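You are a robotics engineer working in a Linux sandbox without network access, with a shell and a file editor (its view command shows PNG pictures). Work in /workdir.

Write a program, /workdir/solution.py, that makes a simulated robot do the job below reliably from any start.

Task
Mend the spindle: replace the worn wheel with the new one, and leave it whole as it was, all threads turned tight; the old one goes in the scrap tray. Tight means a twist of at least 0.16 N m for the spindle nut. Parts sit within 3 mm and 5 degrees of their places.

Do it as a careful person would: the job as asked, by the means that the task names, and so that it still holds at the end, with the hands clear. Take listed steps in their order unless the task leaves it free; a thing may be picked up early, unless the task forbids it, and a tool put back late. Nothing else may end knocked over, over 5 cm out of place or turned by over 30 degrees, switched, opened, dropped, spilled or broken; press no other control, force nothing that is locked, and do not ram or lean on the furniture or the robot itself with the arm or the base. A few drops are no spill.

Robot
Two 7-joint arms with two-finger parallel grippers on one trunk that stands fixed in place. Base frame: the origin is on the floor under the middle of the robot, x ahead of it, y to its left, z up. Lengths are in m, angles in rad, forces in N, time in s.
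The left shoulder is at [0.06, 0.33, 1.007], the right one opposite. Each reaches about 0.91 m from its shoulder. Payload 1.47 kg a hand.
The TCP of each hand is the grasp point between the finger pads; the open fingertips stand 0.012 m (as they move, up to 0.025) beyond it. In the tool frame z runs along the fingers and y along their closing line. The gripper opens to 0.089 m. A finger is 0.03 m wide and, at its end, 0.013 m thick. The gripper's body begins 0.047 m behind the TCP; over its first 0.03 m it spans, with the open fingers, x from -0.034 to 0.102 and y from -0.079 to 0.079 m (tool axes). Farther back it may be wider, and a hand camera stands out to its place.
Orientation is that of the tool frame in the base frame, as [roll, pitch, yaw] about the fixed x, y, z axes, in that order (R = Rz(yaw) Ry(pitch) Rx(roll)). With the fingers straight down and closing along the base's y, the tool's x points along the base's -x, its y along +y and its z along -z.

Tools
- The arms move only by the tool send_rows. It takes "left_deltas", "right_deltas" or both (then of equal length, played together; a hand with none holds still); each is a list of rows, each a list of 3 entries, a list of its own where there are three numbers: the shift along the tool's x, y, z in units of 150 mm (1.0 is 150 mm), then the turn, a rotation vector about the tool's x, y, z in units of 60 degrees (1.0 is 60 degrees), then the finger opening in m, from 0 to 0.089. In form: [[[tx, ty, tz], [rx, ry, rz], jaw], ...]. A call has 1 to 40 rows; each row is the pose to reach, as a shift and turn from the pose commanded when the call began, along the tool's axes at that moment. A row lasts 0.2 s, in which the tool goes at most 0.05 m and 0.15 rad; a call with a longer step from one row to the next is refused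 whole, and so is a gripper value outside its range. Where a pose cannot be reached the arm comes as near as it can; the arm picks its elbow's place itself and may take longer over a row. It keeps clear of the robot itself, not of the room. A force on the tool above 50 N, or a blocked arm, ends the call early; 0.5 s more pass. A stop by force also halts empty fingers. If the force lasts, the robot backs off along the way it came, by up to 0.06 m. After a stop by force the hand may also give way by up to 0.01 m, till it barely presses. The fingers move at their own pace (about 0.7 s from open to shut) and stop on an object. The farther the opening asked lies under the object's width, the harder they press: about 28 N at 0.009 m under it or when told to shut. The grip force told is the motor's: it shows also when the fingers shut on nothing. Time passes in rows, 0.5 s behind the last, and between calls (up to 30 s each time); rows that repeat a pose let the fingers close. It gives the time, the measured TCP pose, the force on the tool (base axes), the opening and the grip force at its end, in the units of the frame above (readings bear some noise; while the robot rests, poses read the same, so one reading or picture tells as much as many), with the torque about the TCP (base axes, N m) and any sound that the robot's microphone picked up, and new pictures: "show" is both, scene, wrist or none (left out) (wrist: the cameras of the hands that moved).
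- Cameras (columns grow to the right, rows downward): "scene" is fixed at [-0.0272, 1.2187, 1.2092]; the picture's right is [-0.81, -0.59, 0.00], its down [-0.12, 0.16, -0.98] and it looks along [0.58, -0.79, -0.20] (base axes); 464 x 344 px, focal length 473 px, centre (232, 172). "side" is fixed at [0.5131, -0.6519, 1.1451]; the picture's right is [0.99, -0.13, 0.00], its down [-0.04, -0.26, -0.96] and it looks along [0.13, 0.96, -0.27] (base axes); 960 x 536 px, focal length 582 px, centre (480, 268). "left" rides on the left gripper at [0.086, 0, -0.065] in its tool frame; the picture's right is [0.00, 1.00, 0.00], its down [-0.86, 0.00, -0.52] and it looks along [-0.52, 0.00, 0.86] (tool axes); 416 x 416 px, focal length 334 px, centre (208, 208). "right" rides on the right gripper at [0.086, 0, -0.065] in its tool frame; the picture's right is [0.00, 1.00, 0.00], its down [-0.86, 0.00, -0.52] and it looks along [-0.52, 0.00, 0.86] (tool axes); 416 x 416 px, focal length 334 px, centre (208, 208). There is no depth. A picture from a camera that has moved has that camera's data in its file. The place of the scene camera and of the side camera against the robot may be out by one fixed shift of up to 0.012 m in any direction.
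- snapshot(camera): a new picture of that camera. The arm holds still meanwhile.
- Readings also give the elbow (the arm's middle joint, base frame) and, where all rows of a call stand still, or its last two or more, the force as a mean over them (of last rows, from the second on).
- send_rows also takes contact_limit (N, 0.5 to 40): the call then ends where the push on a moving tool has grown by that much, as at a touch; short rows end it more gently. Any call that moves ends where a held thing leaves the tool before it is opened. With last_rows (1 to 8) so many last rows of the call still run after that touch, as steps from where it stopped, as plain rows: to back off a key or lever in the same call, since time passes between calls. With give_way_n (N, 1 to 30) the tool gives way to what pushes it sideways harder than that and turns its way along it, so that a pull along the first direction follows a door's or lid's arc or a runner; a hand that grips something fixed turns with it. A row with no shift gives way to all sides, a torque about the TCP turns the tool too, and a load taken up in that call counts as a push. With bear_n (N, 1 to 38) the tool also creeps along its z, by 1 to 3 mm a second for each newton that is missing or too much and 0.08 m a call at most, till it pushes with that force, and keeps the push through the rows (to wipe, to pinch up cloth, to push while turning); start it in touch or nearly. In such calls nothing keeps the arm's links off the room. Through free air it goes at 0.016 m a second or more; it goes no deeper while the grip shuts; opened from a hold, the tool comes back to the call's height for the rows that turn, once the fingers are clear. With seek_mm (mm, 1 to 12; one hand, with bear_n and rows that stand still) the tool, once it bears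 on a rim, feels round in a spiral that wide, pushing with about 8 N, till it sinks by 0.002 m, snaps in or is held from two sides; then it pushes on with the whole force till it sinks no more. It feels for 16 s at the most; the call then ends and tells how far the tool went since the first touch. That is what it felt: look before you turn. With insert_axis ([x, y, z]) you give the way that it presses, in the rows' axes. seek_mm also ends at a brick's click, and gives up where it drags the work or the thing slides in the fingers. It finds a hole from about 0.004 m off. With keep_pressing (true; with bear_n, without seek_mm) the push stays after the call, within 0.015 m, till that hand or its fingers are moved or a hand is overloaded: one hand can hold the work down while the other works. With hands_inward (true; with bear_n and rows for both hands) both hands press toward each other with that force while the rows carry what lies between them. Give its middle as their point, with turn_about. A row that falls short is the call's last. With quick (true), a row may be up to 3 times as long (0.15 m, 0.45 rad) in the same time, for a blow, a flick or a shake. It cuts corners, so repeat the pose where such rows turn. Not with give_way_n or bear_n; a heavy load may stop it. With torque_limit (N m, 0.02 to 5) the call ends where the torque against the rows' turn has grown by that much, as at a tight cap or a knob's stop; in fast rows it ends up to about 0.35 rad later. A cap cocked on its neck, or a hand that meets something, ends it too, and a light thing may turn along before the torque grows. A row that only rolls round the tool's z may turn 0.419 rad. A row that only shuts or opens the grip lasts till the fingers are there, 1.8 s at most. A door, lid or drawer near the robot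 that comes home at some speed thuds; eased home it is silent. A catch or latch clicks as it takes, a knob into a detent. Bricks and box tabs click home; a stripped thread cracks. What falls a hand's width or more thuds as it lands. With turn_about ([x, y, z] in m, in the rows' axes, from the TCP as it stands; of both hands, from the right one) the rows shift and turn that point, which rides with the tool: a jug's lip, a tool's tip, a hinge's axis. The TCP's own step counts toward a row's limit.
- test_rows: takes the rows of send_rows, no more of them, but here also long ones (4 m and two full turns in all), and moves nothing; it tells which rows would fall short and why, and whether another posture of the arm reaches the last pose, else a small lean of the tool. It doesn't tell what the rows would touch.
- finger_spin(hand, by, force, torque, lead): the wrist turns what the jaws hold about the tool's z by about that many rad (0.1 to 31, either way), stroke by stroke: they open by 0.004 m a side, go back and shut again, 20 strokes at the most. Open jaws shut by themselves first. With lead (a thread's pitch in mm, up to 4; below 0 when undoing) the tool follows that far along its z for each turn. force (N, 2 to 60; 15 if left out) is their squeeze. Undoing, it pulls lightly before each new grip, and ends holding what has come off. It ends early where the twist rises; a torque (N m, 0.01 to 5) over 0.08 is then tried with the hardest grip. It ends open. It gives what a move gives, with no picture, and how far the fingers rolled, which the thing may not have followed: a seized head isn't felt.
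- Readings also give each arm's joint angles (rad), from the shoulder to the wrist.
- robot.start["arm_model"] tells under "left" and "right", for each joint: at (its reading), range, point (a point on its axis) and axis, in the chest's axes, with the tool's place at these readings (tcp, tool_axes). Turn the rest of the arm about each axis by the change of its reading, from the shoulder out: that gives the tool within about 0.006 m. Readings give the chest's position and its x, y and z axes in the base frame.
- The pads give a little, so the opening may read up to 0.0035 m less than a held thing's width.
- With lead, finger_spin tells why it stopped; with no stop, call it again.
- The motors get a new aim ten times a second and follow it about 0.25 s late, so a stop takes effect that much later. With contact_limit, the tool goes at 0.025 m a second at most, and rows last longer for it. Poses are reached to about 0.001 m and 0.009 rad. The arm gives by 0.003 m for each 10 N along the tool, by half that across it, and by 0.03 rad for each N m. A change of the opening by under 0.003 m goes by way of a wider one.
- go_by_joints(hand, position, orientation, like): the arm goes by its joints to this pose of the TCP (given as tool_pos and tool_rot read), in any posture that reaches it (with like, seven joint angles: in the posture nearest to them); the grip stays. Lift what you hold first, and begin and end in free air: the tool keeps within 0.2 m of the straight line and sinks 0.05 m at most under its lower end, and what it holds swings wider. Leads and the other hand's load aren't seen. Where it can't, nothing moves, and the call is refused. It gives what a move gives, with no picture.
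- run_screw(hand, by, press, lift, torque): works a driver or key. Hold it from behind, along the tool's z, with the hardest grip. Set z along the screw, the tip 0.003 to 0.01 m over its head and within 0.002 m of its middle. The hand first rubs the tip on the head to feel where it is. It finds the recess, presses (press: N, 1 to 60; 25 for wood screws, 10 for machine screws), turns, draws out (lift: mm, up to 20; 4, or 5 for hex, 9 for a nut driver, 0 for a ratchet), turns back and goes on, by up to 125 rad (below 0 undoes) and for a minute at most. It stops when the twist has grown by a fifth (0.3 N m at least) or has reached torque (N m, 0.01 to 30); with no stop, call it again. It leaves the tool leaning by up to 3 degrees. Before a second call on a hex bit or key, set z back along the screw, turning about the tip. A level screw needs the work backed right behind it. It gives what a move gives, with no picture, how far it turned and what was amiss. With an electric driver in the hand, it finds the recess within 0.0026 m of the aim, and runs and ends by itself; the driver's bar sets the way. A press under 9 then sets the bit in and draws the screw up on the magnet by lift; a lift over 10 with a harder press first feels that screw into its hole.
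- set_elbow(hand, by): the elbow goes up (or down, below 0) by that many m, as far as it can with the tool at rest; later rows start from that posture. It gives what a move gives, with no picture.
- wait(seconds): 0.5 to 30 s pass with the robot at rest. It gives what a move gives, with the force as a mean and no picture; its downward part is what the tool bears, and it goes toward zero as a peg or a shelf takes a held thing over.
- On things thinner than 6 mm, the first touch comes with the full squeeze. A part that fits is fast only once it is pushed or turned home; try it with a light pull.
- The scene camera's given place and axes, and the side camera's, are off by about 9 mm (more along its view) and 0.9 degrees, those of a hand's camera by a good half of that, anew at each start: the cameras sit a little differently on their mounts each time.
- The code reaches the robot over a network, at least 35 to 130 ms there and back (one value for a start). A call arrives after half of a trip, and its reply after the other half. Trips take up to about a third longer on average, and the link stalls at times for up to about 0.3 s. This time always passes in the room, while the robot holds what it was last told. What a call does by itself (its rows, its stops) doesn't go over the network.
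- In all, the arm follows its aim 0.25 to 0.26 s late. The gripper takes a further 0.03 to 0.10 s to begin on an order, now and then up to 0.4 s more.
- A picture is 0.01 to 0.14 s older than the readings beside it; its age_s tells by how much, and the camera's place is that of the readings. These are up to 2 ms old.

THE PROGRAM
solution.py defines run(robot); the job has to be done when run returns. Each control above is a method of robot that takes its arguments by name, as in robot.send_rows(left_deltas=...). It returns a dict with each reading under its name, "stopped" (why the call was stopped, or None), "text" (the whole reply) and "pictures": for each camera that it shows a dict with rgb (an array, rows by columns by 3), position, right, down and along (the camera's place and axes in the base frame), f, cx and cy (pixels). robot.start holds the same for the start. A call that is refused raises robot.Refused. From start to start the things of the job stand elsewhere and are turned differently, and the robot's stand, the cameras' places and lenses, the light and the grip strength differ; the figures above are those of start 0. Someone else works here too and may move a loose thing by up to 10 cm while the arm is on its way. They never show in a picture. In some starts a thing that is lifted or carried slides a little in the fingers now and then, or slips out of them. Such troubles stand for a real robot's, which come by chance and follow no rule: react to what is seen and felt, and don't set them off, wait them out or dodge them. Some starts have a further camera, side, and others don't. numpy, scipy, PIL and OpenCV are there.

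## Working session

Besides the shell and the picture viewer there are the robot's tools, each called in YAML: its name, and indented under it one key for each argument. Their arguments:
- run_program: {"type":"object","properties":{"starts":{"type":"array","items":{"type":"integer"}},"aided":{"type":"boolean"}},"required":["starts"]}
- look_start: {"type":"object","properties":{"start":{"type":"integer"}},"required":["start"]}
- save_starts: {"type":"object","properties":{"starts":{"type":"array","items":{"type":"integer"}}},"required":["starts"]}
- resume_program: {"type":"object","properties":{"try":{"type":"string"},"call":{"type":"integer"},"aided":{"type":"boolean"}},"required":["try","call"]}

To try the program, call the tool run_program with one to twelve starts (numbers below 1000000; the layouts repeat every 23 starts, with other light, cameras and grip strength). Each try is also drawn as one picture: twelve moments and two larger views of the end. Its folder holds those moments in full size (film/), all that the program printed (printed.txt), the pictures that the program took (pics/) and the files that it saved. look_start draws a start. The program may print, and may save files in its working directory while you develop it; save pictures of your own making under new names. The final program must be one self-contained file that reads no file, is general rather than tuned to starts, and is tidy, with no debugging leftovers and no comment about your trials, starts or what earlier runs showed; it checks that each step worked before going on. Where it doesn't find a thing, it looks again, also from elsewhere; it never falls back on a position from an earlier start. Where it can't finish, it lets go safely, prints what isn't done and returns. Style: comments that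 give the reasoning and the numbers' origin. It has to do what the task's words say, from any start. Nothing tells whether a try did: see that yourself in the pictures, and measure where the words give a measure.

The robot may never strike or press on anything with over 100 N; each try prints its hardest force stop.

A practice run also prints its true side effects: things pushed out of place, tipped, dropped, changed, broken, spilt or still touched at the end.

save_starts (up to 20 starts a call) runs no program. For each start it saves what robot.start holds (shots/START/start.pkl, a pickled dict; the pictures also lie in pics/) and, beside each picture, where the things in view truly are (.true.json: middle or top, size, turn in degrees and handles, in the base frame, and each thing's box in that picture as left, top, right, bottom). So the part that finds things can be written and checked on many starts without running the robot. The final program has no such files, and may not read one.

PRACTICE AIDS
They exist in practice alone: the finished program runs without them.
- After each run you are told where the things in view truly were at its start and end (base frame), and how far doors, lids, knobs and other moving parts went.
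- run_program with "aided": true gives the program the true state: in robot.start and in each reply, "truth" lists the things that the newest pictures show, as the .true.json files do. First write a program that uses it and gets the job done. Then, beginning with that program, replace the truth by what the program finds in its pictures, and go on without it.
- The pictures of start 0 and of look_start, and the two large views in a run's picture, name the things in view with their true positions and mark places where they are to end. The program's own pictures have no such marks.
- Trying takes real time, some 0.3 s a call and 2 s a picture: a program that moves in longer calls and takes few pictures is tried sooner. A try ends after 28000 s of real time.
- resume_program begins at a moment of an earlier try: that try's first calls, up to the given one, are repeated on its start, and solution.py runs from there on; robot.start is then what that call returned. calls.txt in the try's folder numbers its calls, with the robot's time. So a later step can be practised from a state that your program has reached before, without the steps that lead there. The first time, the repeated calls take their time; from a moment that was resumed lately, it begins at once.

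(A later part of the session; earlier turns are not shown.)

```bash
cd /workdir && sed -n 1,420p solution.py
```

```text
"""Replace the worn wheel on the spindle by the new one.

The arm nearer to the spindle does the whole job.  It first looks at the dust
hood from all round, which gives both the spindle's place and the true seat of
its own camera, and maps the bench.  Hood, nut and clamp flange then go to free
spots on the bench and the worn wheel into the scrap tray; the new wheel,
flange, nut and hood go on in the reverse order.  Every part is found anew just
before it is gripped, measured in the fingers before it is put anywhere, and
looked at again once it is let go, so a part that was moved, has slid or has
fallen is simply taken up again from where it is.

Lengths are in m and angles in rad.  A frame is a 4 x 4 matrix in the base
frame unless said otherwise; a body is the corner points of a convex solid.
"""
import functools
import itertools
import math
from collections import namedtuple

import cv2
import numpy as np
from scipy.spatial import ConvexHull
from scipy.spatial.transform import Rotation

inv = np.linalg.inv
RANDOM = np.random.default_rng(0)


class Trouble(Exception):
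    """A step did not work; it may be tried again."""


class BadGrip(Trouble):
    """The part has to be set down and gripped anew."""


class GiveUp(Exception):
    """The job cannot be finished."""


# ---------------------------------------------------------------- frames and bodies

def pose(place=(0, 0, 0), turn=(0, 0, 0)):
    """A frame from a place and a rotation vector, or a stack of frames from stacks of them."""
    axes = Rotation.from_rotvec(turn).as_matrix()
    frame = np.zeros(np.broadcast_shapes(np.shape(place), np.shape(turn))[:-1] + (4, 4))
    frame[..., :3, :3], frame[..., :3, 3], frame[..., 3, 3] = axes, place, 1
    return frame


def upright(place, yaw):
    return pose(place, (0, 0, yaw))


def at(frame, points):
    return np.asarray(points) @ frame[:3, :3].T + frame[:3, 3]


def placed(frame, bodies):
    return [at(frame, body) for body in bodies]


def raised(frame, by):
    return pose((0, 0, by)) @ frame


def way_between(start, goal):
    """The shift and the rotation vector, in the start's axes, that lead to the goal."""
    way = inv(start) @ goal
    return way[:3, 3], Rotation.from_matrix(way[:3, :3]).as_rotvec()


def unit(vectors):
    return vectors / np.maximum(np.linalg.norm(vectors, axis=-1, keepdims=True), 1e-9)


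def heading(frame):
    return np.arctan2(frame[..., 1, 0], frame[..., 0, 0])


def tilt(frame):
    return math.acos(np.clip(frame[2, 2], -1, 1))


def angle_between(one, other):
    """The angle of the turn that leads from one frame to the other."""
    return np.arccos(np.clip(((one[..., :3, :3] * other[..., :3, :3]).sum((-2, -1)) - 1) / 2, -1, 1))


def wrap(angle):
    return (angle + math.pi) % math.tau - math.pi


def apart(one, other):
    """Level distance between the origins of two frames."""
    return math.hypot(*(one[:2, 3] - other[:2, 3]))


def ring(radius, z, x=0.0, y=0.0):
    angle = np.linspace(0, math.tau, 32, endpoint=False)
    return np.c_[x + radius * np.cos(angle), y + radius * np.sin(angle), np.full(32, z)]


def drum(radius, low, high, x=0.0, y=0.0):
    return np.vstack([ring(radius, low, x, y), ring(radius, high, x, y)])


def box(xs, ys, zs, corner=0.0):
    """A box, its upright edges rounded with the radius corner."""
    arc = ring(corner, 0.0)[:, :2] if corner else np.zeros((1, 2))
    plan = np.vstack([arc + (x, y) for x in (xs[0] + corner, xs[1] - corner)
                      for y in (ys[0] + corner, ys[1] - corner)])
    return np.vstack([np.c_[plan, np.full(len(plan), z)] for z in zs])


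def skin(bodies, count=300):
    """Points spread evenly over the outside of these bodies, their normals, and which body each lies on."""
    hulls = [ConvexHull(body) for body in bodies]
    corners = np.vstack([hull.points[hull.simplices] for hull in hulls])
    normals = np.vstack([hull.equations[:, :3] for hull in hulls])
    owners = np.concatenate([np.full(hull.nsimplex, k) for k, hull in enumerate(hulls)])
    area = np.cumsum(np.linalg.norm(np.cross(corners[:, 1] - corners[:, 0], corners[:, 2] - corners[:, 0]), axis=1))
    pick = np.searchsorted(area, (np.arange(count) + 0.5) * area[-1] / count)
    points = np.einsum('nk,nkj->nj', RANDOM.dirichlet((1, 1, 1), count), corners[pick])
    # Where two bodies join, a step of 1 mm outward leads into the other.
    beyond = np.c_[points + 0.001 * normals[pick], np.ones(count)]
    outside = np.all([(beyond @ hull.equations.T).max(1) > 0 for hull in hulls], 0)
    return points[outside], normals[pick][outside], owners[pick][outside]


# ---------------------------------------------------------------- the hand
# Sizes are from the robot's description and from pictures of one hand by the other.

OPEN = 0.089
PAD = 0.015             # half the width of a finger
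WIDE = 0.030            # the fingers come down this much wider than a part,
SPARE = 0.012           # or this much where room is short, and open by this much to let it go
CAMERA = pose((0.086, 0, -0.065), (0, -math.asin(0.5166), 0)) @ pose(turn=(0, 0, math.pi / 2))
CAMERA_CORNER = np.array([0.107, 0.0, -0.055])      # the point of its housing that stands out most
HAND_BODY = [((-0.035, 0.035), (-0.080, 0.080), (-0.165, -0.047)),      # housing and outer links
             ((0.035, 0.107), (-0.016, 0.016), (-0.125, -0.055)),       # camera on its stalk
             ((-0.056, -0.035), (-0.020, 0.020), (-0.118, -0.078)),     # box on the back
             ((-0.038, 0.038), (-0.038, 0.038), (-0.290, -0.165))]      # wrist


def fingertip(width):
    """How far the tips stand beyond the TCP: each finger swings on a 55 mm link, from 12 mm when open to 25 mm."""
    return math.sqrt(0.055 ** 2 - (0.0355 - (0.0886 - width) / 2) ** 2) - 0.030


def finger_spans(opening, tip):
    """Both fingers as boxes in the tool frame: 13 mm thick for the last 40 mm, 30 mm at the knuckle."""
    return [((-PAD, PAD), sorted((side * opening / 2, side * (opening / 2 + thick))), zs)
            for side in (-1, 1) for thick, zs in ((0.013, (tip - 0.04, tip)), (0.030, (-0.047, tip - 0.04)))]


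@functools.lru_cache(maxsize=None)
def hand_points(width, spare):
    """Points under 1 cm apart all through the hand, also where its fingers pass as they shut by spare to width."""
    fingers = [spans for more in {spare, min(spare, SPARE)} for spans in finger_spans(width + more, fingertip(width))]
    points = []
    for spans in HAND_BODY + fingers:
        axes = [np.linspace(low, high, 2 + int((high - low) / 0.01)) for low, high in spans]
        points.append(np.stack(np.meshgrid(*axes), -1).reshape(-1, 3))
    x, y, z = np.vstack(points).T
    # The full width is that of the 18 mm thin outer links; from them the body tapers to the housing's 106 mm.
    half = 0.080 - 0.4 * np.maximum(0, -0.072 - z) - np.maximum(0, np.abs(x) - 0.009)
    return np.c_[x, np.sign(y) * np.minimum(np.abs(y), np.maximum(half, 0.053 + (z > -0.047))), z]


def hand_down(yaw, lean=0.0):
    """Fingers down, the camera on the side yaw; lean swings the wrist away from that side."""
    return upright((0, 0, 0), yaw) @ pose(turn=(0, -lean, 0)) @ np.diag([1.0, -1.0, -1.0, 1.0])


def grip_round(width, tips, lean):
    """The tool's pose on an upright round piece, with the lowest corner of the pads at height tips.

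    A leaning pad holds with that corner, so the more it leans, the farther the corner is put toward the middle.
    """
    corner = np.interp(lean, (0, math.pi / 4, math.pi / 2), (-PAD, -0.001, 0.009))
    return pose((corner, 0, tips)) @ hand_down(0, lean) @ pose((PAD, 0, -fingertip(width)))


# ---------------------------------------------------------------- the things of the job
# Sizes are the parts' own, measured with the hand camera and the fingers.

# An outline that shows in a picture: the bodies' silhouette, where the channel (see View)
# drops from inside to outside, but for what the cover hides.  It shows while the cosine
# between the thing's z and the way to the camera lies in the range seen.  A glossy
# body's faces mirror the room at a grazing angle, so its outline is unsure behind them.
Contour = namedtuple('Contour', 'bodies channel cover seen glossy', defaults=[(), (-1.0, 1.0), False])
ABOVE, BELOW = (0.25, 1.0), (-1.0, -0.25)

# The spindle's frame lies on the shaft's axis at bench level, x toward the column.
SHAFT_TIP = 0.155
BASE_PLATE = box((-0.060, 0.075), (-0.075, 0.075), (0.0, 0.008), 0.002)
MOTOR = box((-0.037, 0.037), (-0.037, 0.037), (0.008, 0.070))
COLUMN = box((0.045, 0.061), (-0.050, 0.050), (0.008, 0.151), 0.002)
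SANDING_DRUM = drum(0.025, 0.070, 0.103)
SPACER = drum(0.012, 0.103, 0.115)
SHAFT = drum(0.005, 0.115, SHAFT_TIP)
SPINDLE = [BASE_PLATE, MOTOR, COLUMN, SANDING_DRUM, SPACER, SHAFT]
SPINDLE_COLOURS = ['black', 'grey', 'grey', 'brown', 'grey', 'grey']


# A way to hold a part: the tool's pose in the part's frame, the width between the fingers, how much
# it is disliked, whether the part can be fitted with it, and how much wider the fingers come down.
# All costs are weights for choosing; their unit is what one radian of the hand's lean costs.
Grip = namedtuple('Grip', 'tool width cost firm spare', defaults=[True, WIDE])
ROLLS = [np.eye(4), pose(turn=(0, 0, math.pi))]
SPINS = pose(turn=np.radians(np.arange(-176, 181, 4))[:, None] * (0, 0, 1))


class Thing:
    """A loose thing, made of (colour, body) pieces.  Its origin is the middle of the foot of its round piece.

    Likes are the turns that leave it as it was.  Pitches lists the ways it can lie, the proper one
    first, each with the angles about its y (in degrees) at which it may be let go to lie so.
    """

    def __init__(self, name, pieces, contours, seat=None, grips=(), likes=np.eye(4)[None], pitches=((0,),),
                 yaws=(0.0,)):
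        self.name, self.contours, self.likes = name, contours, likes
        # Each grip may also be made with the fingers less wide, which leaves less room for error.
        self.grips = [*grips, *(grip._replace(cost=grip.cost + 2, spare=SPARE) for grip in grips)]
        self.colours, self.bodies = zip(*pieces)
        self.seat = seat        # its place, in the spindle's frame
        self.yaws = yaws        # the headings that look different
        self.skin = skin(self.bodies)
        self.corners = np.vstack(self.bodies)
        self.centre = (self.corners.min(0) + self.corners.max(0)) / 2
        self.radius = np.linalg.norm(self.corners - self.centre, axis=1).max()
        self.rests = [[self.lying(pose(turn=(0, math.radians(pitch), 0))) for pitch in way] for way in pitches]
        self.rest = self.rests[0][0]
        self.height = at(self.rest, self.corners)[:, 2].max()

    def lying(self, frame):
        """This frame shifted so that the thing touches the ground, with its centre over the origin."""
        frame = pose(-at(frame, self.centre)) @ frame
        return raised(frame, -at(frame, self.corners)[:, 2].min())


def over_end(height):
    return pose((0, 0, height), (math.pi, 0, 0))


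def round_grips(width, tips, end=np.eye(4), cost=0.0):
    """Grips across a round piece from one end, with the wrist toward the part's -x and the camera on either side."""
    return [Grip(end @ grip_round(width, tips, lean) @ roll, width, cost + lean + 0.3 * k)
            for lean in np.radians(np.arange(0, 91, 5)) for k, roll in enumerate(ROLLS)]


def faces(radius, bore, low, high):
    """The rims of a part's two like faces and of its bore, whose dark begins under a 1.5 mm chamfer."""
    return [contour for z, inward, seen in ((high, -1, ABOVE), (low, 1, BELOW))
            for contour in (Contour([ring(radius, z + 0.0003 * inward)], 'rgb', seen=seen),
                            Contour([ring(bore, z + 0.0015 * inward)], 'dark', seen=seen))]


def washer(name, colour, radius, height, contours, seat):
    """A flat part with like faces, gripped down to 2 mm over its foot, or by its upper half where it leans."""
    return Thing(name, [(colour, drum(radius, 0.0, height))], contours, pose((0, 0, seat)),
                 round_grips(2 * radius, 0.002) + round_grips(2 * radius, height / 2, cost=1.5),
                 np.vstack([SPINS, over_end(height) @ SPINS]), ((0, 30),))


def wheel(name, colour, channel):
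    # The bristles thin out in their last 1.5 mm and are 2 mm lower than the hub on either side.
    contours = [Contour([drum(0.0275, 0.002, 0.014)], channel)] + faces(0.016, 0.0053, 0.0, 0.016)
    return washer(name, colour, 0.029, 0.016, contours, 0.115)


WORN_WHEEL = wheel('worn wheel', 'brown', 'rgb')
NEW_WHEEL = wheel('new wheel', 'yellow', 'yellow')
FLANGE = washer('clamp flange', 'grey', 0.019, 0.010, faces(0.0188, 0.0053, 0.0, 0.010), 0.131)

# The nut is a black knob on a brass boss.  Set down 20 degrees short of upright, or 10 short
# of its side, it drops the rest.
KNOB, BOSS = drum(0.016, 0.006, 0.0195), drum(0.010, 0.0, 0.006)
NUT = Thing('spindle nut', [('black', KNOB), ('yellow', BOSS)],
            [Contour([KNOB], 'rgb', seen=(0.0, 1.0)), Contour([KNOB], 'rgb', [BOSS], (-1.0, 0.0)),
             Contour([BOSS], 'yellow', [KNOB], (-0.1, 0.6)), Contour([BOSS], 'yellow', seen=(-1.0, -0.1)),
             Contour([ring(0.0059, 0.0188)], 'dark', seen=(0.5, 1.0)),
             Contour([ring(0.0158, 0.0195)], 'rgb', seen=(0.85, 1.0)),      # end on, only this rim tells its tilt
             Contour([ring(0.004, 0.001)], 'dark', seen=(-1.0, -0.5))],
            pose((0, 0, 0.142)), round_grips(0.032, 0.005) + round_grips(0.032, 0.002, over_end(0.020)),
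            SPINS, ((0, 10, 20), (90, 100), (180,)))
PITCH = 0.00125         # of an M8 thread
NUT_LOOSE = 0.007       # the nut drops onto its thread this far over its seat

# The hood lies on its pins and its front edge, and drops back onto them from up to 35 degrees.
# Tumbled, it stands on its back and its hose port, on the port alone, or on the port and one side.
HOOD_PORT = drum(0.014, 0.0, 0.0243)
HOOD_PLATE = np.vstack([drum(0.036, -0.0047, -0.0003, -0.036), box((0.0, 0.014), (-0.036, 0.036), (-0.0047, -0.0003))])
HOOD_BLOCK = box((0.009, 0.025), (-0.050, 0.050), (-0.0205, -0.0003), 0.002)
HOOD_PINS = [drum(0.003, -0.0295, -0.0205, 0.017, y) for y in (-0.039, 0.039)]
# Pressed home, it swings in the fingers unless they shut on the port well across the line of its pins.
PORT_GRIPS = [Grip(upright((0, 0, 0), yaw) @ grip_round(0.028, 0.003, lean), 0.028, lean + 4 * max(0, 1 - abs(yaw)))
              for yaw in np.radians(np.arange(-165, 181, 15)) for lean in np.radians(np.arange(0, 51, 5))]
# To be turned over it is held across its plate, where both the block and the front edge clear the hand.
PLATE_GRIPS = [Grip(pose((-0.033, 0, -0.0025)) @ hand_down(0, lean) @ roll, 0.072, 4.0, False)
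               for lean in np.radians(np.arange(0, 181, 5)) for roll in ROLLS]
# Lying on one side it is held across its block, 25 mm toward the upper end, and stood on its port.
BLOCK_ENDS = [upright((0.017, 0, 0), yaw) @ pose((-0.025, 0, 0)) @ over_end(-0.0047)
              for yaw in (-math.pi / 2, math.pi / 2)]
BLOCK_GRIPS = [grip._replace(firm=False) for end in BLOCK_ENDS for grip in round_grips(0.016, 0.002, end, 5.0)]
HOOD = Thing('dust hood',
             [('yellow', HOOD_PLATE), ('yellow', HOOD_BLOCK), ('black', HOOD_PORT)]
             + [('grey', pin) for pin in HOOD_PINS],
             [Contour([HOOD_PLATE, HOOD_BLOCK], 'yellow', [HOOD_PORT], glossy=True),
              Contour([HOOD_PORT], 'dark', seen=(0.0, 1.0))],
             pose((0.036, 0, 0.1715)), PORT_GRIPS + PLATE_GRIPS + BLOCK_GRIPS,
             pitches=((-16, 0, 15, 25), (114,), (180,)), yaws=np.arange(24) * math.tau / 24)

TRAY_FLOOR = 0.004
TRAY_HULL = box((-0.065, 0.065), (-0.065, 0.065), (0.0, 0.030), 0.010)
TRAY_WALLS = [at(upright((0, 0, 0), k * math.pi / 2), box((0.060, 0.065), (-0.065, 0.065), (0.0, 0.030)))
              for k in range(4)]
TRAY = Thing('scrap tray', [('red', TRAY_HULL)], [Contour([TRAY_HULL], 'red')], yaws=np.arange(8) * math.pi / 16)


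# ---------------------------------------------------------------- seeing

# Maps of the room from above have 3 mm cells and cover all that either arm reaches.
CELL = 0.003
CORNER = np.array([0.0, -1.0])
GRID = CORNER + CELL * np.stack(np.meshgrid(np.arange(400), np.arange(667), indexing='ij'), -1)

EDGE_NOISE = 2.0        # px; more than a single edge's error, as neighbours err alike
FITS = 0.6              # the share of a thing's contours that must lie on edges; glints and shadows spoil some

# A picture made ready for finding one thing.  For each piece of the thing, evidence is 1 where
# a pixel speaks for it, -1 where against it, and 0 where it tells nothing.
Sight = namedtuple('Sight', 'view hidden evidence', defaults=[None])


def paint(shape, polygons):
    """A mask of the polygons' convex hulls, drawn to a sixteenth of a pixel."""
    mask = np.zeros(shape, np.uint8)
    for polygon in polygons:
        hull = cv2.convexHull(np.clip(polygon, -1e4, 1e4).astype(np.float32))
        cv2.fillConvexPoly(mask, np.round(hull * 16).astype(np.int32), 1, shift=4)
    return mask


def disc(radius):
    return cv2.getStructuringElement(cv2.MORPH_ELLIPSE, (2 * round(radius) + 1,) * 2)


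def grown(mask, radius):
    return cv2.dilate(mask.astype(np.uint8), disc(radius)) > 0


def footprint(bodies):
    """The map's cells that lie under these bodies."""
    return paint(GRID.shape[:2], [((body[:, :2] - CORNER) / CELL)[:, ::-1] for body in bodies]) > 0


def distance_from(mask):
    return CELL * cv2.distanceTransform(np.uint8(~mask), cv2.DIST_L2, 5)


def cells(points):
    """The index of the map's cells under these points."""
    index = np.round((points[..., :2] - CORNER) / CELL).astype(int)
    return tuple(np.moveaxis(np.clip(index, 0, np.array(GRID.shape[:2]) - 1), -1, 0))


def sample(image, pixels):
    return cv2.remap(image, pixels.astype(np.float32), None, cv2.INTER_LINEAR, borderMode=cv2.BORDER_REPLICATE)


class View:
    """One picture and where it was taken from."""

    def __init__(self, picture, tool=None, mount=None, width=OPEN):
        self.rgb = np.asarray(picture['rgb'], np.float32)
        self.shape = self.rgb.shape[:2]
        self.focal = picture['f']
        self.centre = np.array([picture['cx'], picture['cy']]) - 0.5
        self.tool, self.width = tool, width
        self.camera = self.stated(picture) if tool is None else tool @ mount
        red, green, blue = np.moveaxis(self.rgb, 2, 0)
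        self.channels = {'rgb': self.rgb, 'dark': -self.rgb.max(2), 'red': red - green,
                         'yellow': (red + green) / 2 - blue}
        self.colour = self.classify()
        # The least step that counts as an edge: four times the grain, and more where bright surfaces are mottled.
        self.edge_step = 4 + 0.06 * cv2.GaussianBlur(self.rgb.max(2), (0, 0), 3)

    @staticmethod
    def stated(picture):
        """The camera's frame as the picture's own data give it."""
        axes = np.array([picture['right'], picture['down'], picture['along']]).T
        return pose(picture['position'], Rotation.from_matrix(axes).as_rotvec())

    def classify(self):
        """Where the picture has each colour.

        Light and colour cast differ, so the limits are ratios, each set between the colours that it parts,
        and brightness is judged against the bench's green.  Adding 4 keeps grain from colouring what is black.
        """
        red, green, blue = np.moveaxis(cv2.GaussianBlur(self.rgb, (0, 0), 0.8) + 4, 2, 0)
        bright = np.maximum(np.maximum(red, green), blue)
        bench = (green * green > 1.13 * red * blue) & (green > red) & (green > 0.95 * blue)
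        yellow = np.minimum(red, green) - blue > 0.25 * bright
        level = np.median(bright[bench]) if bench.any() else bright.mean()
        bench &= bright > 0.45 * level
        scarlet = (green < 0.55 * red) & ~yellow
        return {'bench': bench,
                'yellow': yellow,
                'red': scarlet,
                'blue': (blue > 1.25 * green) & (blue > 1.5 * red),
                'brown': (green > 0.5 * red) & (green < 0.85 * red) & (bright < 1.2 * level),
                'black': (bright < 0.7 * level) & ~bench & ~scarlet,
                'grey': (np.minimum(green, blue) > 0.6 * bright) & ~bench & ~yellow}

    def project(self, points, camera=None):
        camera = self.camera if camera is None else camera
        seen = (points - camera[:3, 3]) @ camera[:3, :3]
```

```bash
cd /workdir && sed -n 420,860p solution.py
```

```text
        seen = (points - camera[:3, 3]) @ camera[:3, :3]
        return self.centre + self.focal * seen[..., :2] / np.maximum(seen[..., 2:], 0.005)

    def cast(self, pixels, z):
        """The points at height z that show at these pixels."""
        rays = np.insert((pixels - self.centre) / self.focal, 2, 1.0, -1) @ self.camera[:3, :3].T
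        return self.camera[:3, 3] + rays * ((z - self.camera[2, 3]) / np.minimum(rays[..., 2], -0.01))[..., None]

    def mask(self, bodies, grow=0):
        return grown(paint(self.shape, [self.project(body) for body in bodies]), grow)

    def hidden(self, bodies=()):
        """What the fingers and these bodies hide, with 3 px to spare."""
        fingers = [box(*spans) for spans in finger_spans(self.width, fingertip(self.width))]
        return self.mask(placed(self.tool, fingers) + list(bodies), 3)

    def lookup(self, mask, points):
        """The mask's value where these points show; nothing outside the picture."""
        column, row = np.moveaxis(np.round(self.project(points)).astype(int), -1, 0)
        inside = (row >= 0) & (row < self.shape[0]) & (column >= 0) & (column < self.shape[1])
        return inside * mask[np.where(inside, row, 0), np.where(inside, column, 0)]

    def plan(self, mask, z):
        """The mask laid onto the map at height z."""
        return self.lookup(mask, np.dstack([GRID, np.full(GRID.shape[:2], z)]))


def grazed(body, points, edges, eye):
    """Which points on a body's edges the eye sees past a face of over 8 mm, at under 10 degrees to it."""
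    aside = unit(np.cross(edges, eye - points))
    nearer, off = (np.einsum('nkj,nj->nk', body - points[:, None], way)
                   for way in (unit(np.cross(aside, edges)), aside))
    return ((nearer > 0.008) & (np.abs(off) < 0.17 * nearer)).any(1)


def trace(view, contour, frame, hidden):
    """Points of the thing, every 3 px along what shows of a contour, and their outward normals in the picture."""
    bodies = placed(frame, contour.bodies)
    points, normals = [np.zeros((0, 3))], [np.zeros((0, 2))]
    for body, corners in zip(contour.bodies, map(view.project, bodies)):
        hull = cv2.convexHull(corners.astype(np.float32), returnPoints=False)[:, 0]
        first, second = hull, np.roll(hull, -1)
        side = corners[second] - corners[first]
        length = np.maximum(np.linalg.norm(side, axis=1), 1e-6)
        ends = np.cumsum(length)
        along = np.arange(0, min(ends[-1], 4000), min(3, ends[-1] / 16))
        k = np.searchsorted(ends, along)
        share = 1 - (ends[k] - along) / length[k]
        edges = body[second[k]] - body[first[k]]
        rim = body[first[k]] + share[:, None] * edges
        sure = ~grazed(body, rim, edges, at(inv(frame), view.camera[:3, 3])) if contour.glossy else slice(None)
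        points.append(rim[sure])
        normals.append((side[k][:, ::-1] * (1, -1) / length[k, None])[sure])
    points, normals = np.vstack(points), np.vstack(normals)
    shown = ~hidden & ~view.mask(placed(frame, contour.cover), 3)
    shown[:4] = shown[-4:] = shown[:, :4] = shown[:, -4:] = False
    keep = view.lookup(shown, at(frame, points))
    # Where one body's outline runs over another of the same colour there is no edge.
    beyond = view.project(at(frame, points)) + 2.5 * normals
    keep &= sample(view.mask(bodies).astype(np.float32), beyond[None])[0] < 0.5
    return points[keep], normals[keep]


def edge_strength(image, pixels, normals):
    drop = sample(image, pixels - normals) - sample(image, pixels + normals)
    return drop if drop.ndim == 2 else np.abs(drop).max(2)


def find_edges(view, channel, pixels, normals, reach):
    """The strongest edge within reach px of each pixel along its normal, nearer ones preferred."""
    image = view.channels[channel]
    offsets = np.arange(-reach - 0.5, reach + 0.51, 0.5)
    across = normals[:, None]
    line = pixels[:, None] + offsets[None, :, None] * across
    strength = sum(edge_strength(image, line + side * across[..., ::-1] * (1, -1), across) for side in (-1, 0, 1)) / 3
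    best = 1 + np.argmax((strength * (1 - 0.4 * (offsets / (reach + 1)) ** 2))[:, 1:-1], 1)
    before, peak, after = (strength[np.arange(len(best)), best + k] for k in (-1, 0, 1))
    # The top of the parabola through these three.
    offset = offsets[best] + 0.5 * np.clip((before - after) / np.minimum(2 * (before - 2 * peak + after), -1e-6), -1, 1)
    return pixels + offset[:, None] * normals, peak > sample(view.edge_step, pixels[None])[0]


def best_shift(view, traces, frame, reach):
    """The shift in the picture, up to reach px, that puts the most contour onto edges."""
    steps = np.arange(-reach, reach + 0.1, 1.5)
    shifts = np.stack(np.meshgrid(steps, steps), -1).reshape(1, -1, 2)
    score = np.zeros(shifts.shape[1])
    for contour, points, normals in traces:
        pixels = view.project(at(frame, points))[:, None] + shifts
        strength = edge_strength(view.channels[contour.channel], pixels, 1.5 * normals[:, None])
        score += np.clip(strength / sample(view.edge_step, pixels), 0, 3).sum(0) / math.sqrt(len(points))
    return shifts[0, score.argmax()]


def match(view, contours, frame, hidden, reach, search=0):
    """Contour points, their normals, the edges found for them, and how many points were tried."""
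    way = at(inv(frame), view.camera[:3, 3])
    traces = [(contour, *trace(view, contour, frame, hidden)) for contour in contours
              if contour.seen[0] < way[2] / np.linalg.norm(way) <= contour.seen[1]]
    traces = [entry for entry in traces if len(entry[1])]
    shift = best_shift(view, traces, frame, search) if search and traces else 0
    rows = [np.zeros((0, 7))]
    for contour, points, normals in traces:
        found, good = find_edges(view, contour.channel, view.project(at(frame, points)) + shift, normals, reach)
        rows.append(np.c_[points, normals, found][good])
    rows = np.vstack(rows)
    return rows[:, :3], rows[:, 3:5], rows[:, 5:], sum(len(entry[1]) for entry in traces)


def solve(misfit, guess, spread, scale):
    """Gauss-Newton steps; misfits far over scale px count little, and spread holds each unknown near zero."""
    stiffness = np.asarray(spread, float) ** -2
    for step in range(5):
        errors = misfit(guess)
        slopes = np.stack([(misfit(guess + nudge) - errors) / 1e-6 for nudge in 1e-6 * np.eye(len(guess))], 1)
        weights = (1 / (1 + (errors / scale) ** 2) if step else np.ones(len(errors))) / EDGE_NOISE ** 2
        guess = guess - np.linalg.solve(slopes.T @ (weights[:, None] * slopes) + np.diag(stiffness),
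                                        slopes.T @ (weights * errors) + stiffness * guess)
    return guess


def fit(sights, thing, start, spread, search=10, axes=np.eye(4)):
    """The frame near start that lays a thing's contours onto the pictures' edges, and the share that lies on one.

    Spread tells how far it may go along and about these axes; the first step may jump by search px.
    """
    pivot = pose(start[:3, 3]) @ pose(-axes[:3, 3]) @ axes
    local = inv(pivot) @ start
    change = np.zeros(6)

    def frame(x):
        return pivot @ pose(x[:3], x[3:]) @ local

    for reach in (5, 3, 2, 2):
        matches = [match(view, thing.contours, frame(change), hidden, reach, search) for view, hidden, _ in sights]
        if sum(len(entry[0]) for entry in matches) < 12:
            return start, 0.0

        def misfit(x):
            moved = frame(x)
            return np.concatenate([((sight.view.project(at(moved, points)) - found) * normals).sum(1)
                                   for sight, (points, normals, found, _) in zip(sights, matches)])

        change, search = solve(misfit, change, spread, reach / 3), 0
    # A contour may be off by a pixel, and by the 0.3 mm that the models leave out of the parts' shapes.
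    allowed = 1 + 0.0003 * sights[0].view.focal / np.linalg.norm((start - sights[0].view.camera)[:3, 3])
    return frame(change), np.sum(np.abs(misfit(change)) < allowed) / sum(entry[3] for entry in matches)


def votes(sights, thing, frames):
    """For each of these frames the thing's area that the pictures show in its colours, and that in others."""
    points, normals, owners = thing.skin
    ayes = noes = 0
    for view, _, evidence in sights:
        seen = (inv(view.camera) @ frames).astype(np.float32)
        x, y, z = np.moveaxis(seen[:, :3, :3] @ points.T.astype(np.float32) + seen[:, :3, 3:], 1, 0)
        way = -np.einsum('nij,ni->nj', seen[:, :3, :3], seen[:, :3, 3])
        area = np.maximum(0, way / np.linalg.norm(way, axis=1, keepdims=True) @ normals.T)
        column, row = (np.clip(middle + 0.5 + view.focal * along / np.maximum(z, 0.005), 0, size - 1).astype(int)
                       for middle, along, size in zip(view.centre, (x, y), view.shape[::-1]))
        vote = evidence[owners, row, column]
        ayes, noes = ayes + (area * (vote > 0)).sum(1), noes + (area * (vote < 0)).sum(1)
    # On average a body shows a quarter of its surface.
    return np.array([ayes, noes]) * 4 / len(points) / len(sights)


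def looks_right(sights, thing, frame):
    """Some of the thing shows in its colours, and far less in others, as bores, shadows and glints do."""
    ayes, noes = votes(sights, thing, frame[None])[:, 0]
    return ayes > 0.05 and noes < 0.4 * ayes


def candidates(view, thing, mask, ground, allowed):
    """Frames, best first, at which a patch of the mask has the size and shape of the thing lying at height ground.

    The score is the share of the mask within the outline less that in a 12 mm band round it; a third is enough.
    """
    patches = view.plan(mask, ground + 0.75 * thing.height).astype(np.float32)
    half = round(thing.radius / CELL) + 6
    scores = []
    for yaw in thing.yaws:
        bodies = placed(upright((0, 0, 0), yaw) @ thing.rest, thing.bodies)
        inside = paint((2 * half + 1,) * 2, [body[:, 1::-1] / CELL + half for body in bodies])
        around = cv2.dilate(inside, disc(5)) - cv2.dilate(inside, disc(1))
        scores.append(cv2.filter2D(patches, -1, inside / inside.sum() - around / around.sum()))
    score = np.max(scores, 0) * allowed
    for _ in range(3):
        cell = np.unravel_index(score.argmax(), score.shape)
        if score[cell] < 0.35:
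            return
        yaw = thing.yaws[np.argmax([layer[cell] for layer in scores])]
        yield upright((*GRID[cell], ground), yaw) @ thing.rest
        score[np.linalg.norm(GRID - GRID[cell], axis=2) < thing.radius] = 0


def tumbled_candidates(sights, thing, level):
    """Frames, best first, at which a thing that may lie any way up explains the most pixels of its colours."""
    def rate(frames):
        ayes, noes = votes(sights, thing, frames @ pose(-thing.centre))
        return ayes - noes

    def distinct(frames, count):
        """The best ones that differ by more than a third of the thing's size or by 30 degrees."""
        frames = frames[np.argsort(-rate(frames))]
        kept = []
        while len(frames) and len(kept) < count:
            kept.append(frames[0])
            shift = np.linalg.norm((frames - frames[0])[:, :3, 3], axis=1)
            swing = np.arccos(np.clip(frames[:, :3, 2] @ frames[0, :3, 2], -1, 1))
            turn = angle_between(frames, frames[0]) if thing is HOOD else swing
            frames = frames[(shift > 0.7 * thing.radius) | (turn > 0.5)]
        return np.array(kept)

    # Random guesses under the pixels in question, most of them near the bench, some as high as the spindle.
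    places = [np.zeros((0, 3))]
    for view, _, evidence in sights:
        pixels = np.argwhere(cv2.erode(np.uint8(evidence[:2].max(0) > 0), disc(1)))[:, ::-1]
        if len(pixels):
            heights = RANDOM.random(4000) * RANDOM.choice([thing.radius + 0.01] * 4 + [0.19], 4000)
            places.append(view.cast(RANDOM.choice(pixels, 4000), level + heights))
    places = np.vstack(places)
    if not len(places):
        return []
    best = distinct(pose(places, Rotation.from_quat(RANDOM.normal(size=(len(places), 4))).as_rotvec()), 30)
    # Each of the best is then jogged at random by ever less, and kept where that helps.
    for scale in np.geomspace(0.4, 0.05, 14):
        jogs = RANDOM.normal(size=(2, 30, 3)) * scale * (np.arange(30) > 0)[:, None]
        tries = best[:, None] @ pose(0.5 * thing.radius * jogs[0], jogs[1])
        best = tries[np.arange(len(best)), rate(tries.reshape(-1, 4, 4)).reshape(len(best), -1).argmax(1)]
    return distinct(best, 6) @ pose(-thing.centre)


def sight_hood(views):
    """Points within reach, best first, that two or more pictures show as yellow with the motor's blue beneath."""
    room = np.mgrid[0.3:1.0:0.012, -0.9:0.9:0.012, 0.6:1.2:0.012].reshape(3, -1).T
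    score, witnesses = np.zeros(len(room)), np.zeros(len(room))
    for view in views:
        # Blurred by what the cameras' stated places may be off, some 6 px.
        yellow, blue = (cv2.GaussianBlur(view.colour[name].astype(np.float32), (0, 0), 6)
                        for name in ('yellow', 'blue'))
        hood = view.lookup(yellow, room)
        # The motor's middle is 0.135 m under the hood's top.
        score += np.sqrt(hood * view.lookup(blue, room - (0, 0, 0.135)))
        witnesses += hood > 0.05
    score *= witnesses >= 2
    for _ in range(3):
        best = score.argmax()
        if score[best] > 0.1:
            yield room[best]
        score[np.linalg.norm(room - room[best], axis=1) < 0.15] = 0


def calibrate(views, spindle):
    """The spindle's frame and the camera's seat on the hand that fit all these views at once, and how well."""
    hood = placed(HOOD.seat, HOOD.bodies)
    contours = [Contour(placed(HOOD.seat, c.bodies), c.channel, placed(HOOD.seat, c.cover), glossy=c.glossy)
                for c in HOOD.contours]
    contours.append(Contour([BASE_PLATE], 'dark', hood + SPINDLE[1:] + placed(WORN_WHEEL.seat, WORN_WHEEL.bodies)))
    # The spindle stands level; the camera is off by several mm and about half a degree.
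    spread = (0.03, 0.03, 0.03, 1e-4, 1e-4, 0.2) + (0.008,) * 3 + (0.012,) * 3
    change = np.zeros(12)

    def frames(x):
        return spindle @ pose(x[:3], x[3:6]), CAMERA @ pose(x[6:9], x[9:])

    # From coarse to fine; the base plate, whose edge is fainter, joins in once the hood is matched.
    for reach, search in ((8, 50), (6, 20), (4, 0), (3, 0), (3, 0)):
        frame, mount = frames(change)
        matches = []
        for view in views:
            view.camera = view.tool @ mount
            matches.append(match(view, contours[:2] if search else contours, frame, view.hidden(), reach, search))

        def misfit(x):
            frame, mount = frames(x)
            return np.concatenate([((view.project(at(frame, points), view.tool @ mount) - found) * normals).sum(1)
                                   for view, (points, normals, found, _) in zip(views, matches)])

        change = solve(misfit, change, spread, reach / 2)
    frame, mount = frames(change)
    for view in views:
        view.camera = view.tool @ mount
    return frame, mount, np.sum(np.abs(misfit(change)) < 2) / max(1, sum(entry[3] for entry in matches))


# ---------------------------------------------------------------- moving

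class Arm:
    """One arm.  Its readings are no better than its aim (0.6 mm), so it goes by the aim, set anew after a stop."""

    def __init__(self, robot, hand):
        self.robot, self.hand, self.reply = robot, hand, robot.start
        self.aim = self.felt()
        self.jaw = OPEN
        self.mount = CAMERA
        model = robot.start['arm_model'][hand]
        shoulder, elbow, wrist = np.array(model['point'])[[1, 3, 5]]
        self.shoulder = robot.start['chest position'] + shoulder @ np.array(robot.start['chest axes'])
        self.span = np.linalg.norm(elbow - shoulder) + np.linalg.norm(wrist - elbow)
        offset = np.array(model['tool_axes']) @ (wrist - model['tcp'])
        self.wrist_back, self.wrist_aside = -offset[2], math.hypot(*offset[:2])
        self.sense = np.sign(model['axis'][0][2])       # the arms count their upright joints opposite ways

    def bearing(self, point):
        """The direction in which a point lies from the shoulder."""
        return np.arctan2(point[..., 1] - self.shoulder[1], point[..., 0] - self.shoulder[0])

    def wrist(self, tools):
        """The wrist joint's place at these tool poses: off the tool's axis toward the shoulder, but never over it."""
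        axis = tools[..., :3, 2]
        point = tools[..., :3, 3] - self.wrist_back * axis
        toward = np.minimum(unit(self.shoulder - point), (1, 1, 0.2))
        return point + self.wrist_aside * unit(np.cross(axis, np.cross(toward, axis)))

    def forearm(self, tools):
        """Middles of balls that fill the wrist joint's housing, 0.15 m long, and the forearm.

        At its lowest the forearm points at the shoulder.
        """
        wrist = self.wrist(tools)
        back = unit(self.shoulder - wrist)
        across = unit(np.cross(back, tools[..., :3, 2]))
        return np.array([wrist + along * back + aside * across
                         for along in np.arange(0, 0.3, 0.07) for aside in (-0.04, 0.04)])

    def stretch_left(self, tools):
        return self.span - np.linalg.norm(self.wrist(tools) - self.shoulder, axis=-1)

    def slack(self, tools):
        """How far these poses are from the arm's being stretched, or folded to 0.2 m.

        It is below zero where the hand is rolled to within 0.35 rad of its last joint's end.
        """
        left = self.stretch_left(tools)
        rolled = np.abs(wrap(heading(tools) - self.bearing(tools[..., :3, 3]))) > 2.7
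        return np.minimum(left, self.span - 0.2 - left) - rolled

    def drawn_in(self, tool, by):
        """The pose shifted level toward the shoulder."""
        bearing = self.bearing(tool[:3, 3])
        return pose((-by * math.cos(bearing), -by * math.sin(bearing), 0)) @ tool

    def bends(self, goal):
        """Poses to pass on the way to the goal: two, drawn in, where the straight way leads out of reach."""
        shift, turn = way_between(self.aim, goal)
        shares = np.linspace(0, 1, 11)[1:-1, None]
        path = self.aim @ pose(shares * shift, shares * turn)
        short = 0.004 - self.stretch_left(path).min()
        return [self.drawn_in(tool, short + 0.03) for tool in path[[0, -1]]] if short > 0 else []

    def elbow_up(self, tool):
        """Joint angles near the posture that has the tool at this pose with the elbow on top."""
        bearing = self.bearing(tool[:3, 3])
        return [self.sense * bearing, 0.3, 0.0, 1.6, 0.0, 0.9, self.sense * wrap(bearing - heading(tool))]

    def reading(self, name):
        return self.reply[f'{self.hand}_{name}']

    def felt(self):
        return pose(self.reading('tool_pos'), Rotation.from_euler('xyz', self.reading('tool_rot')).as_rotvec())

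    def says(self, words):
        return words in self.reply['text']

    @property
    def leant(self):
        return self.says('leant on')

    def move(self, goal=None, jaw=None, step=0.035, rest=0, **options):
        """Straight to the goal, then rest rows at it; tells whether the call was stopped.

        Rows stay under their limits of 0.05 m and 0.15 rad, and are given in units of 150 mm and 60 degrees.
        """
        goal = self.aim if goal is None else goal
        self.jaw = self.jaw if jaw is None else min(jaw, OPEN)
        shift, turn = way_between(self.aim, goal)
        count = min(40 - rest, max(1, math.ceil(np.linalg.norm(shift) / step), math.ceil(np.linalg.norm(turn) / 0.12)))
        rows = [[(shift * k / count / 0.15).tolist(), (turn * k / count / (math.pi / 3)).tolist(), self.jaw]
                for k in range(1, count + 1)]
        self.reply = self.robot.send_rows(**{f'{self.hand}_deltas': rows + rows[-1:] * rest}, **options)
        stopped = bool(self.reply['stopped'])
        self.aim = self.felt() if stopped or 'bear_n' in options or self.says('out of reach') else goal
        return stopped

    def bear(self, force, **options):
        """Press straight down."""
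        self.move(rest=2, bear_n=force, insert_axis=(-self.aim[2, :3]).tolist(), **options)

    def settle(self, goal, like=None):
        """By the joints to the goal, which makes the aim exact again.  Only in free air."""
        try:
            self.reply = self.robot.go_by_joints(
                hand=self.hand, position=goal[:3, 3].tolist(),
                orientation=Rotation.from_matrix(goal[:3, :3]).as_euler('xyz').tolist(),
                like=[float(angle) for angle in (self.reading('joint angles') if like is None else like)])
            self.aim = self.felt() if self.reply['stopped'] else goal
        except self.robot.Refused:
            self.move(goal)

    def restore_posture(self, goal):
        """Settle with the elbow on top.  If a pair of joints has to flip back for it, the hand may sink by 5 cm."""
        if np.abs(self.reading('joint angles') - np.array(self.elbow_up(goal)))[[0, 2, 4]].max() > math.pi / 2:
            self.move(self.drawn_in(raised(self.aim, 0.05), 0.05))
            clear = self.drawn_in(raised(goal, 0.05), 0.05)
            self.settle(clear, self.elbow_up(clear))
        self.settle(goal, self.elbow_up(goal))

    def unwind(self):
        """Roll the hand back to the middle of its last joint's range."""
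        self.move(self.aim @ pose(turn=(0, 0, -self.sense * self.reading('joint angles')[6])))

    def spin(self, turns, torque):
        self.reply = self.robot.finger_spin(hand=self.hand, by=turns * math.tau, torque=torque,
                                            lead=math.copysign(1000 * PITCH, turns))
        self.aim = self.felt()

    def look(self):
        """A picture taken at rest.  Aim, reading and the picture's own data err apart, so their mean is used."""
        self.reply = self.robot.wait(seconds=0.5)
        picture = self.robot.snapshot(camera=self.hand)['pictures'][self.hand]
        frames = np.array([self.aim, self.felt(), View.stated(picture) @ inv(CAMERA)])
        if np.linalg.norm(frames[0, :3, 3] - frames[1, :3, 3]) > 0.004:
            # That is more than noise: the arm is not at its aim.
            frames = frames[1:]
        tool = pose(frames[:, :3, 3].mean(0), Rotation.from_matrix(frames[:, :3, :3]).mean().as_rotvec())
        return View(picture, tool, self.mount, self.reading('width'))


# ---------------------------------------------------------------- the job

HIGH = 0.245            # TCP over the bench: the fingers, or a carried hood's pins, clear the spindle by 3 cm
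LOW = 0.21              # the same while the hood lies on the bench
NADIR = 0.54            # the lean at which the hand camera looks straight down
MOST_LEAN = 1.14        # 65 degrees; beyond it the hand's body meets the bench
ROOMS = {0.012: 0.0, 0.009: 0.3, 0.006: 1.0}        # what less room around the hand costs
ARM_ROOMS = {0.070: 1.0, 0.055: math.inf}           # and round the axis of the forearm, whose radius is 47 mm
AGAIN = 1.5             # what it costs to go again where something went wrong
TIGHT = 0.28            # N m; well over the 0.16 that is asked
TRIES = 40              # for one step; each slip may leave a part tumbled, which takes several grips to right
MISHAPS = 3             # after more than these with one hold, a fresh one is better
MOVED = 0.012           # a thing seen this far from where it was needs a new plan: it is the room kept round the hand
```

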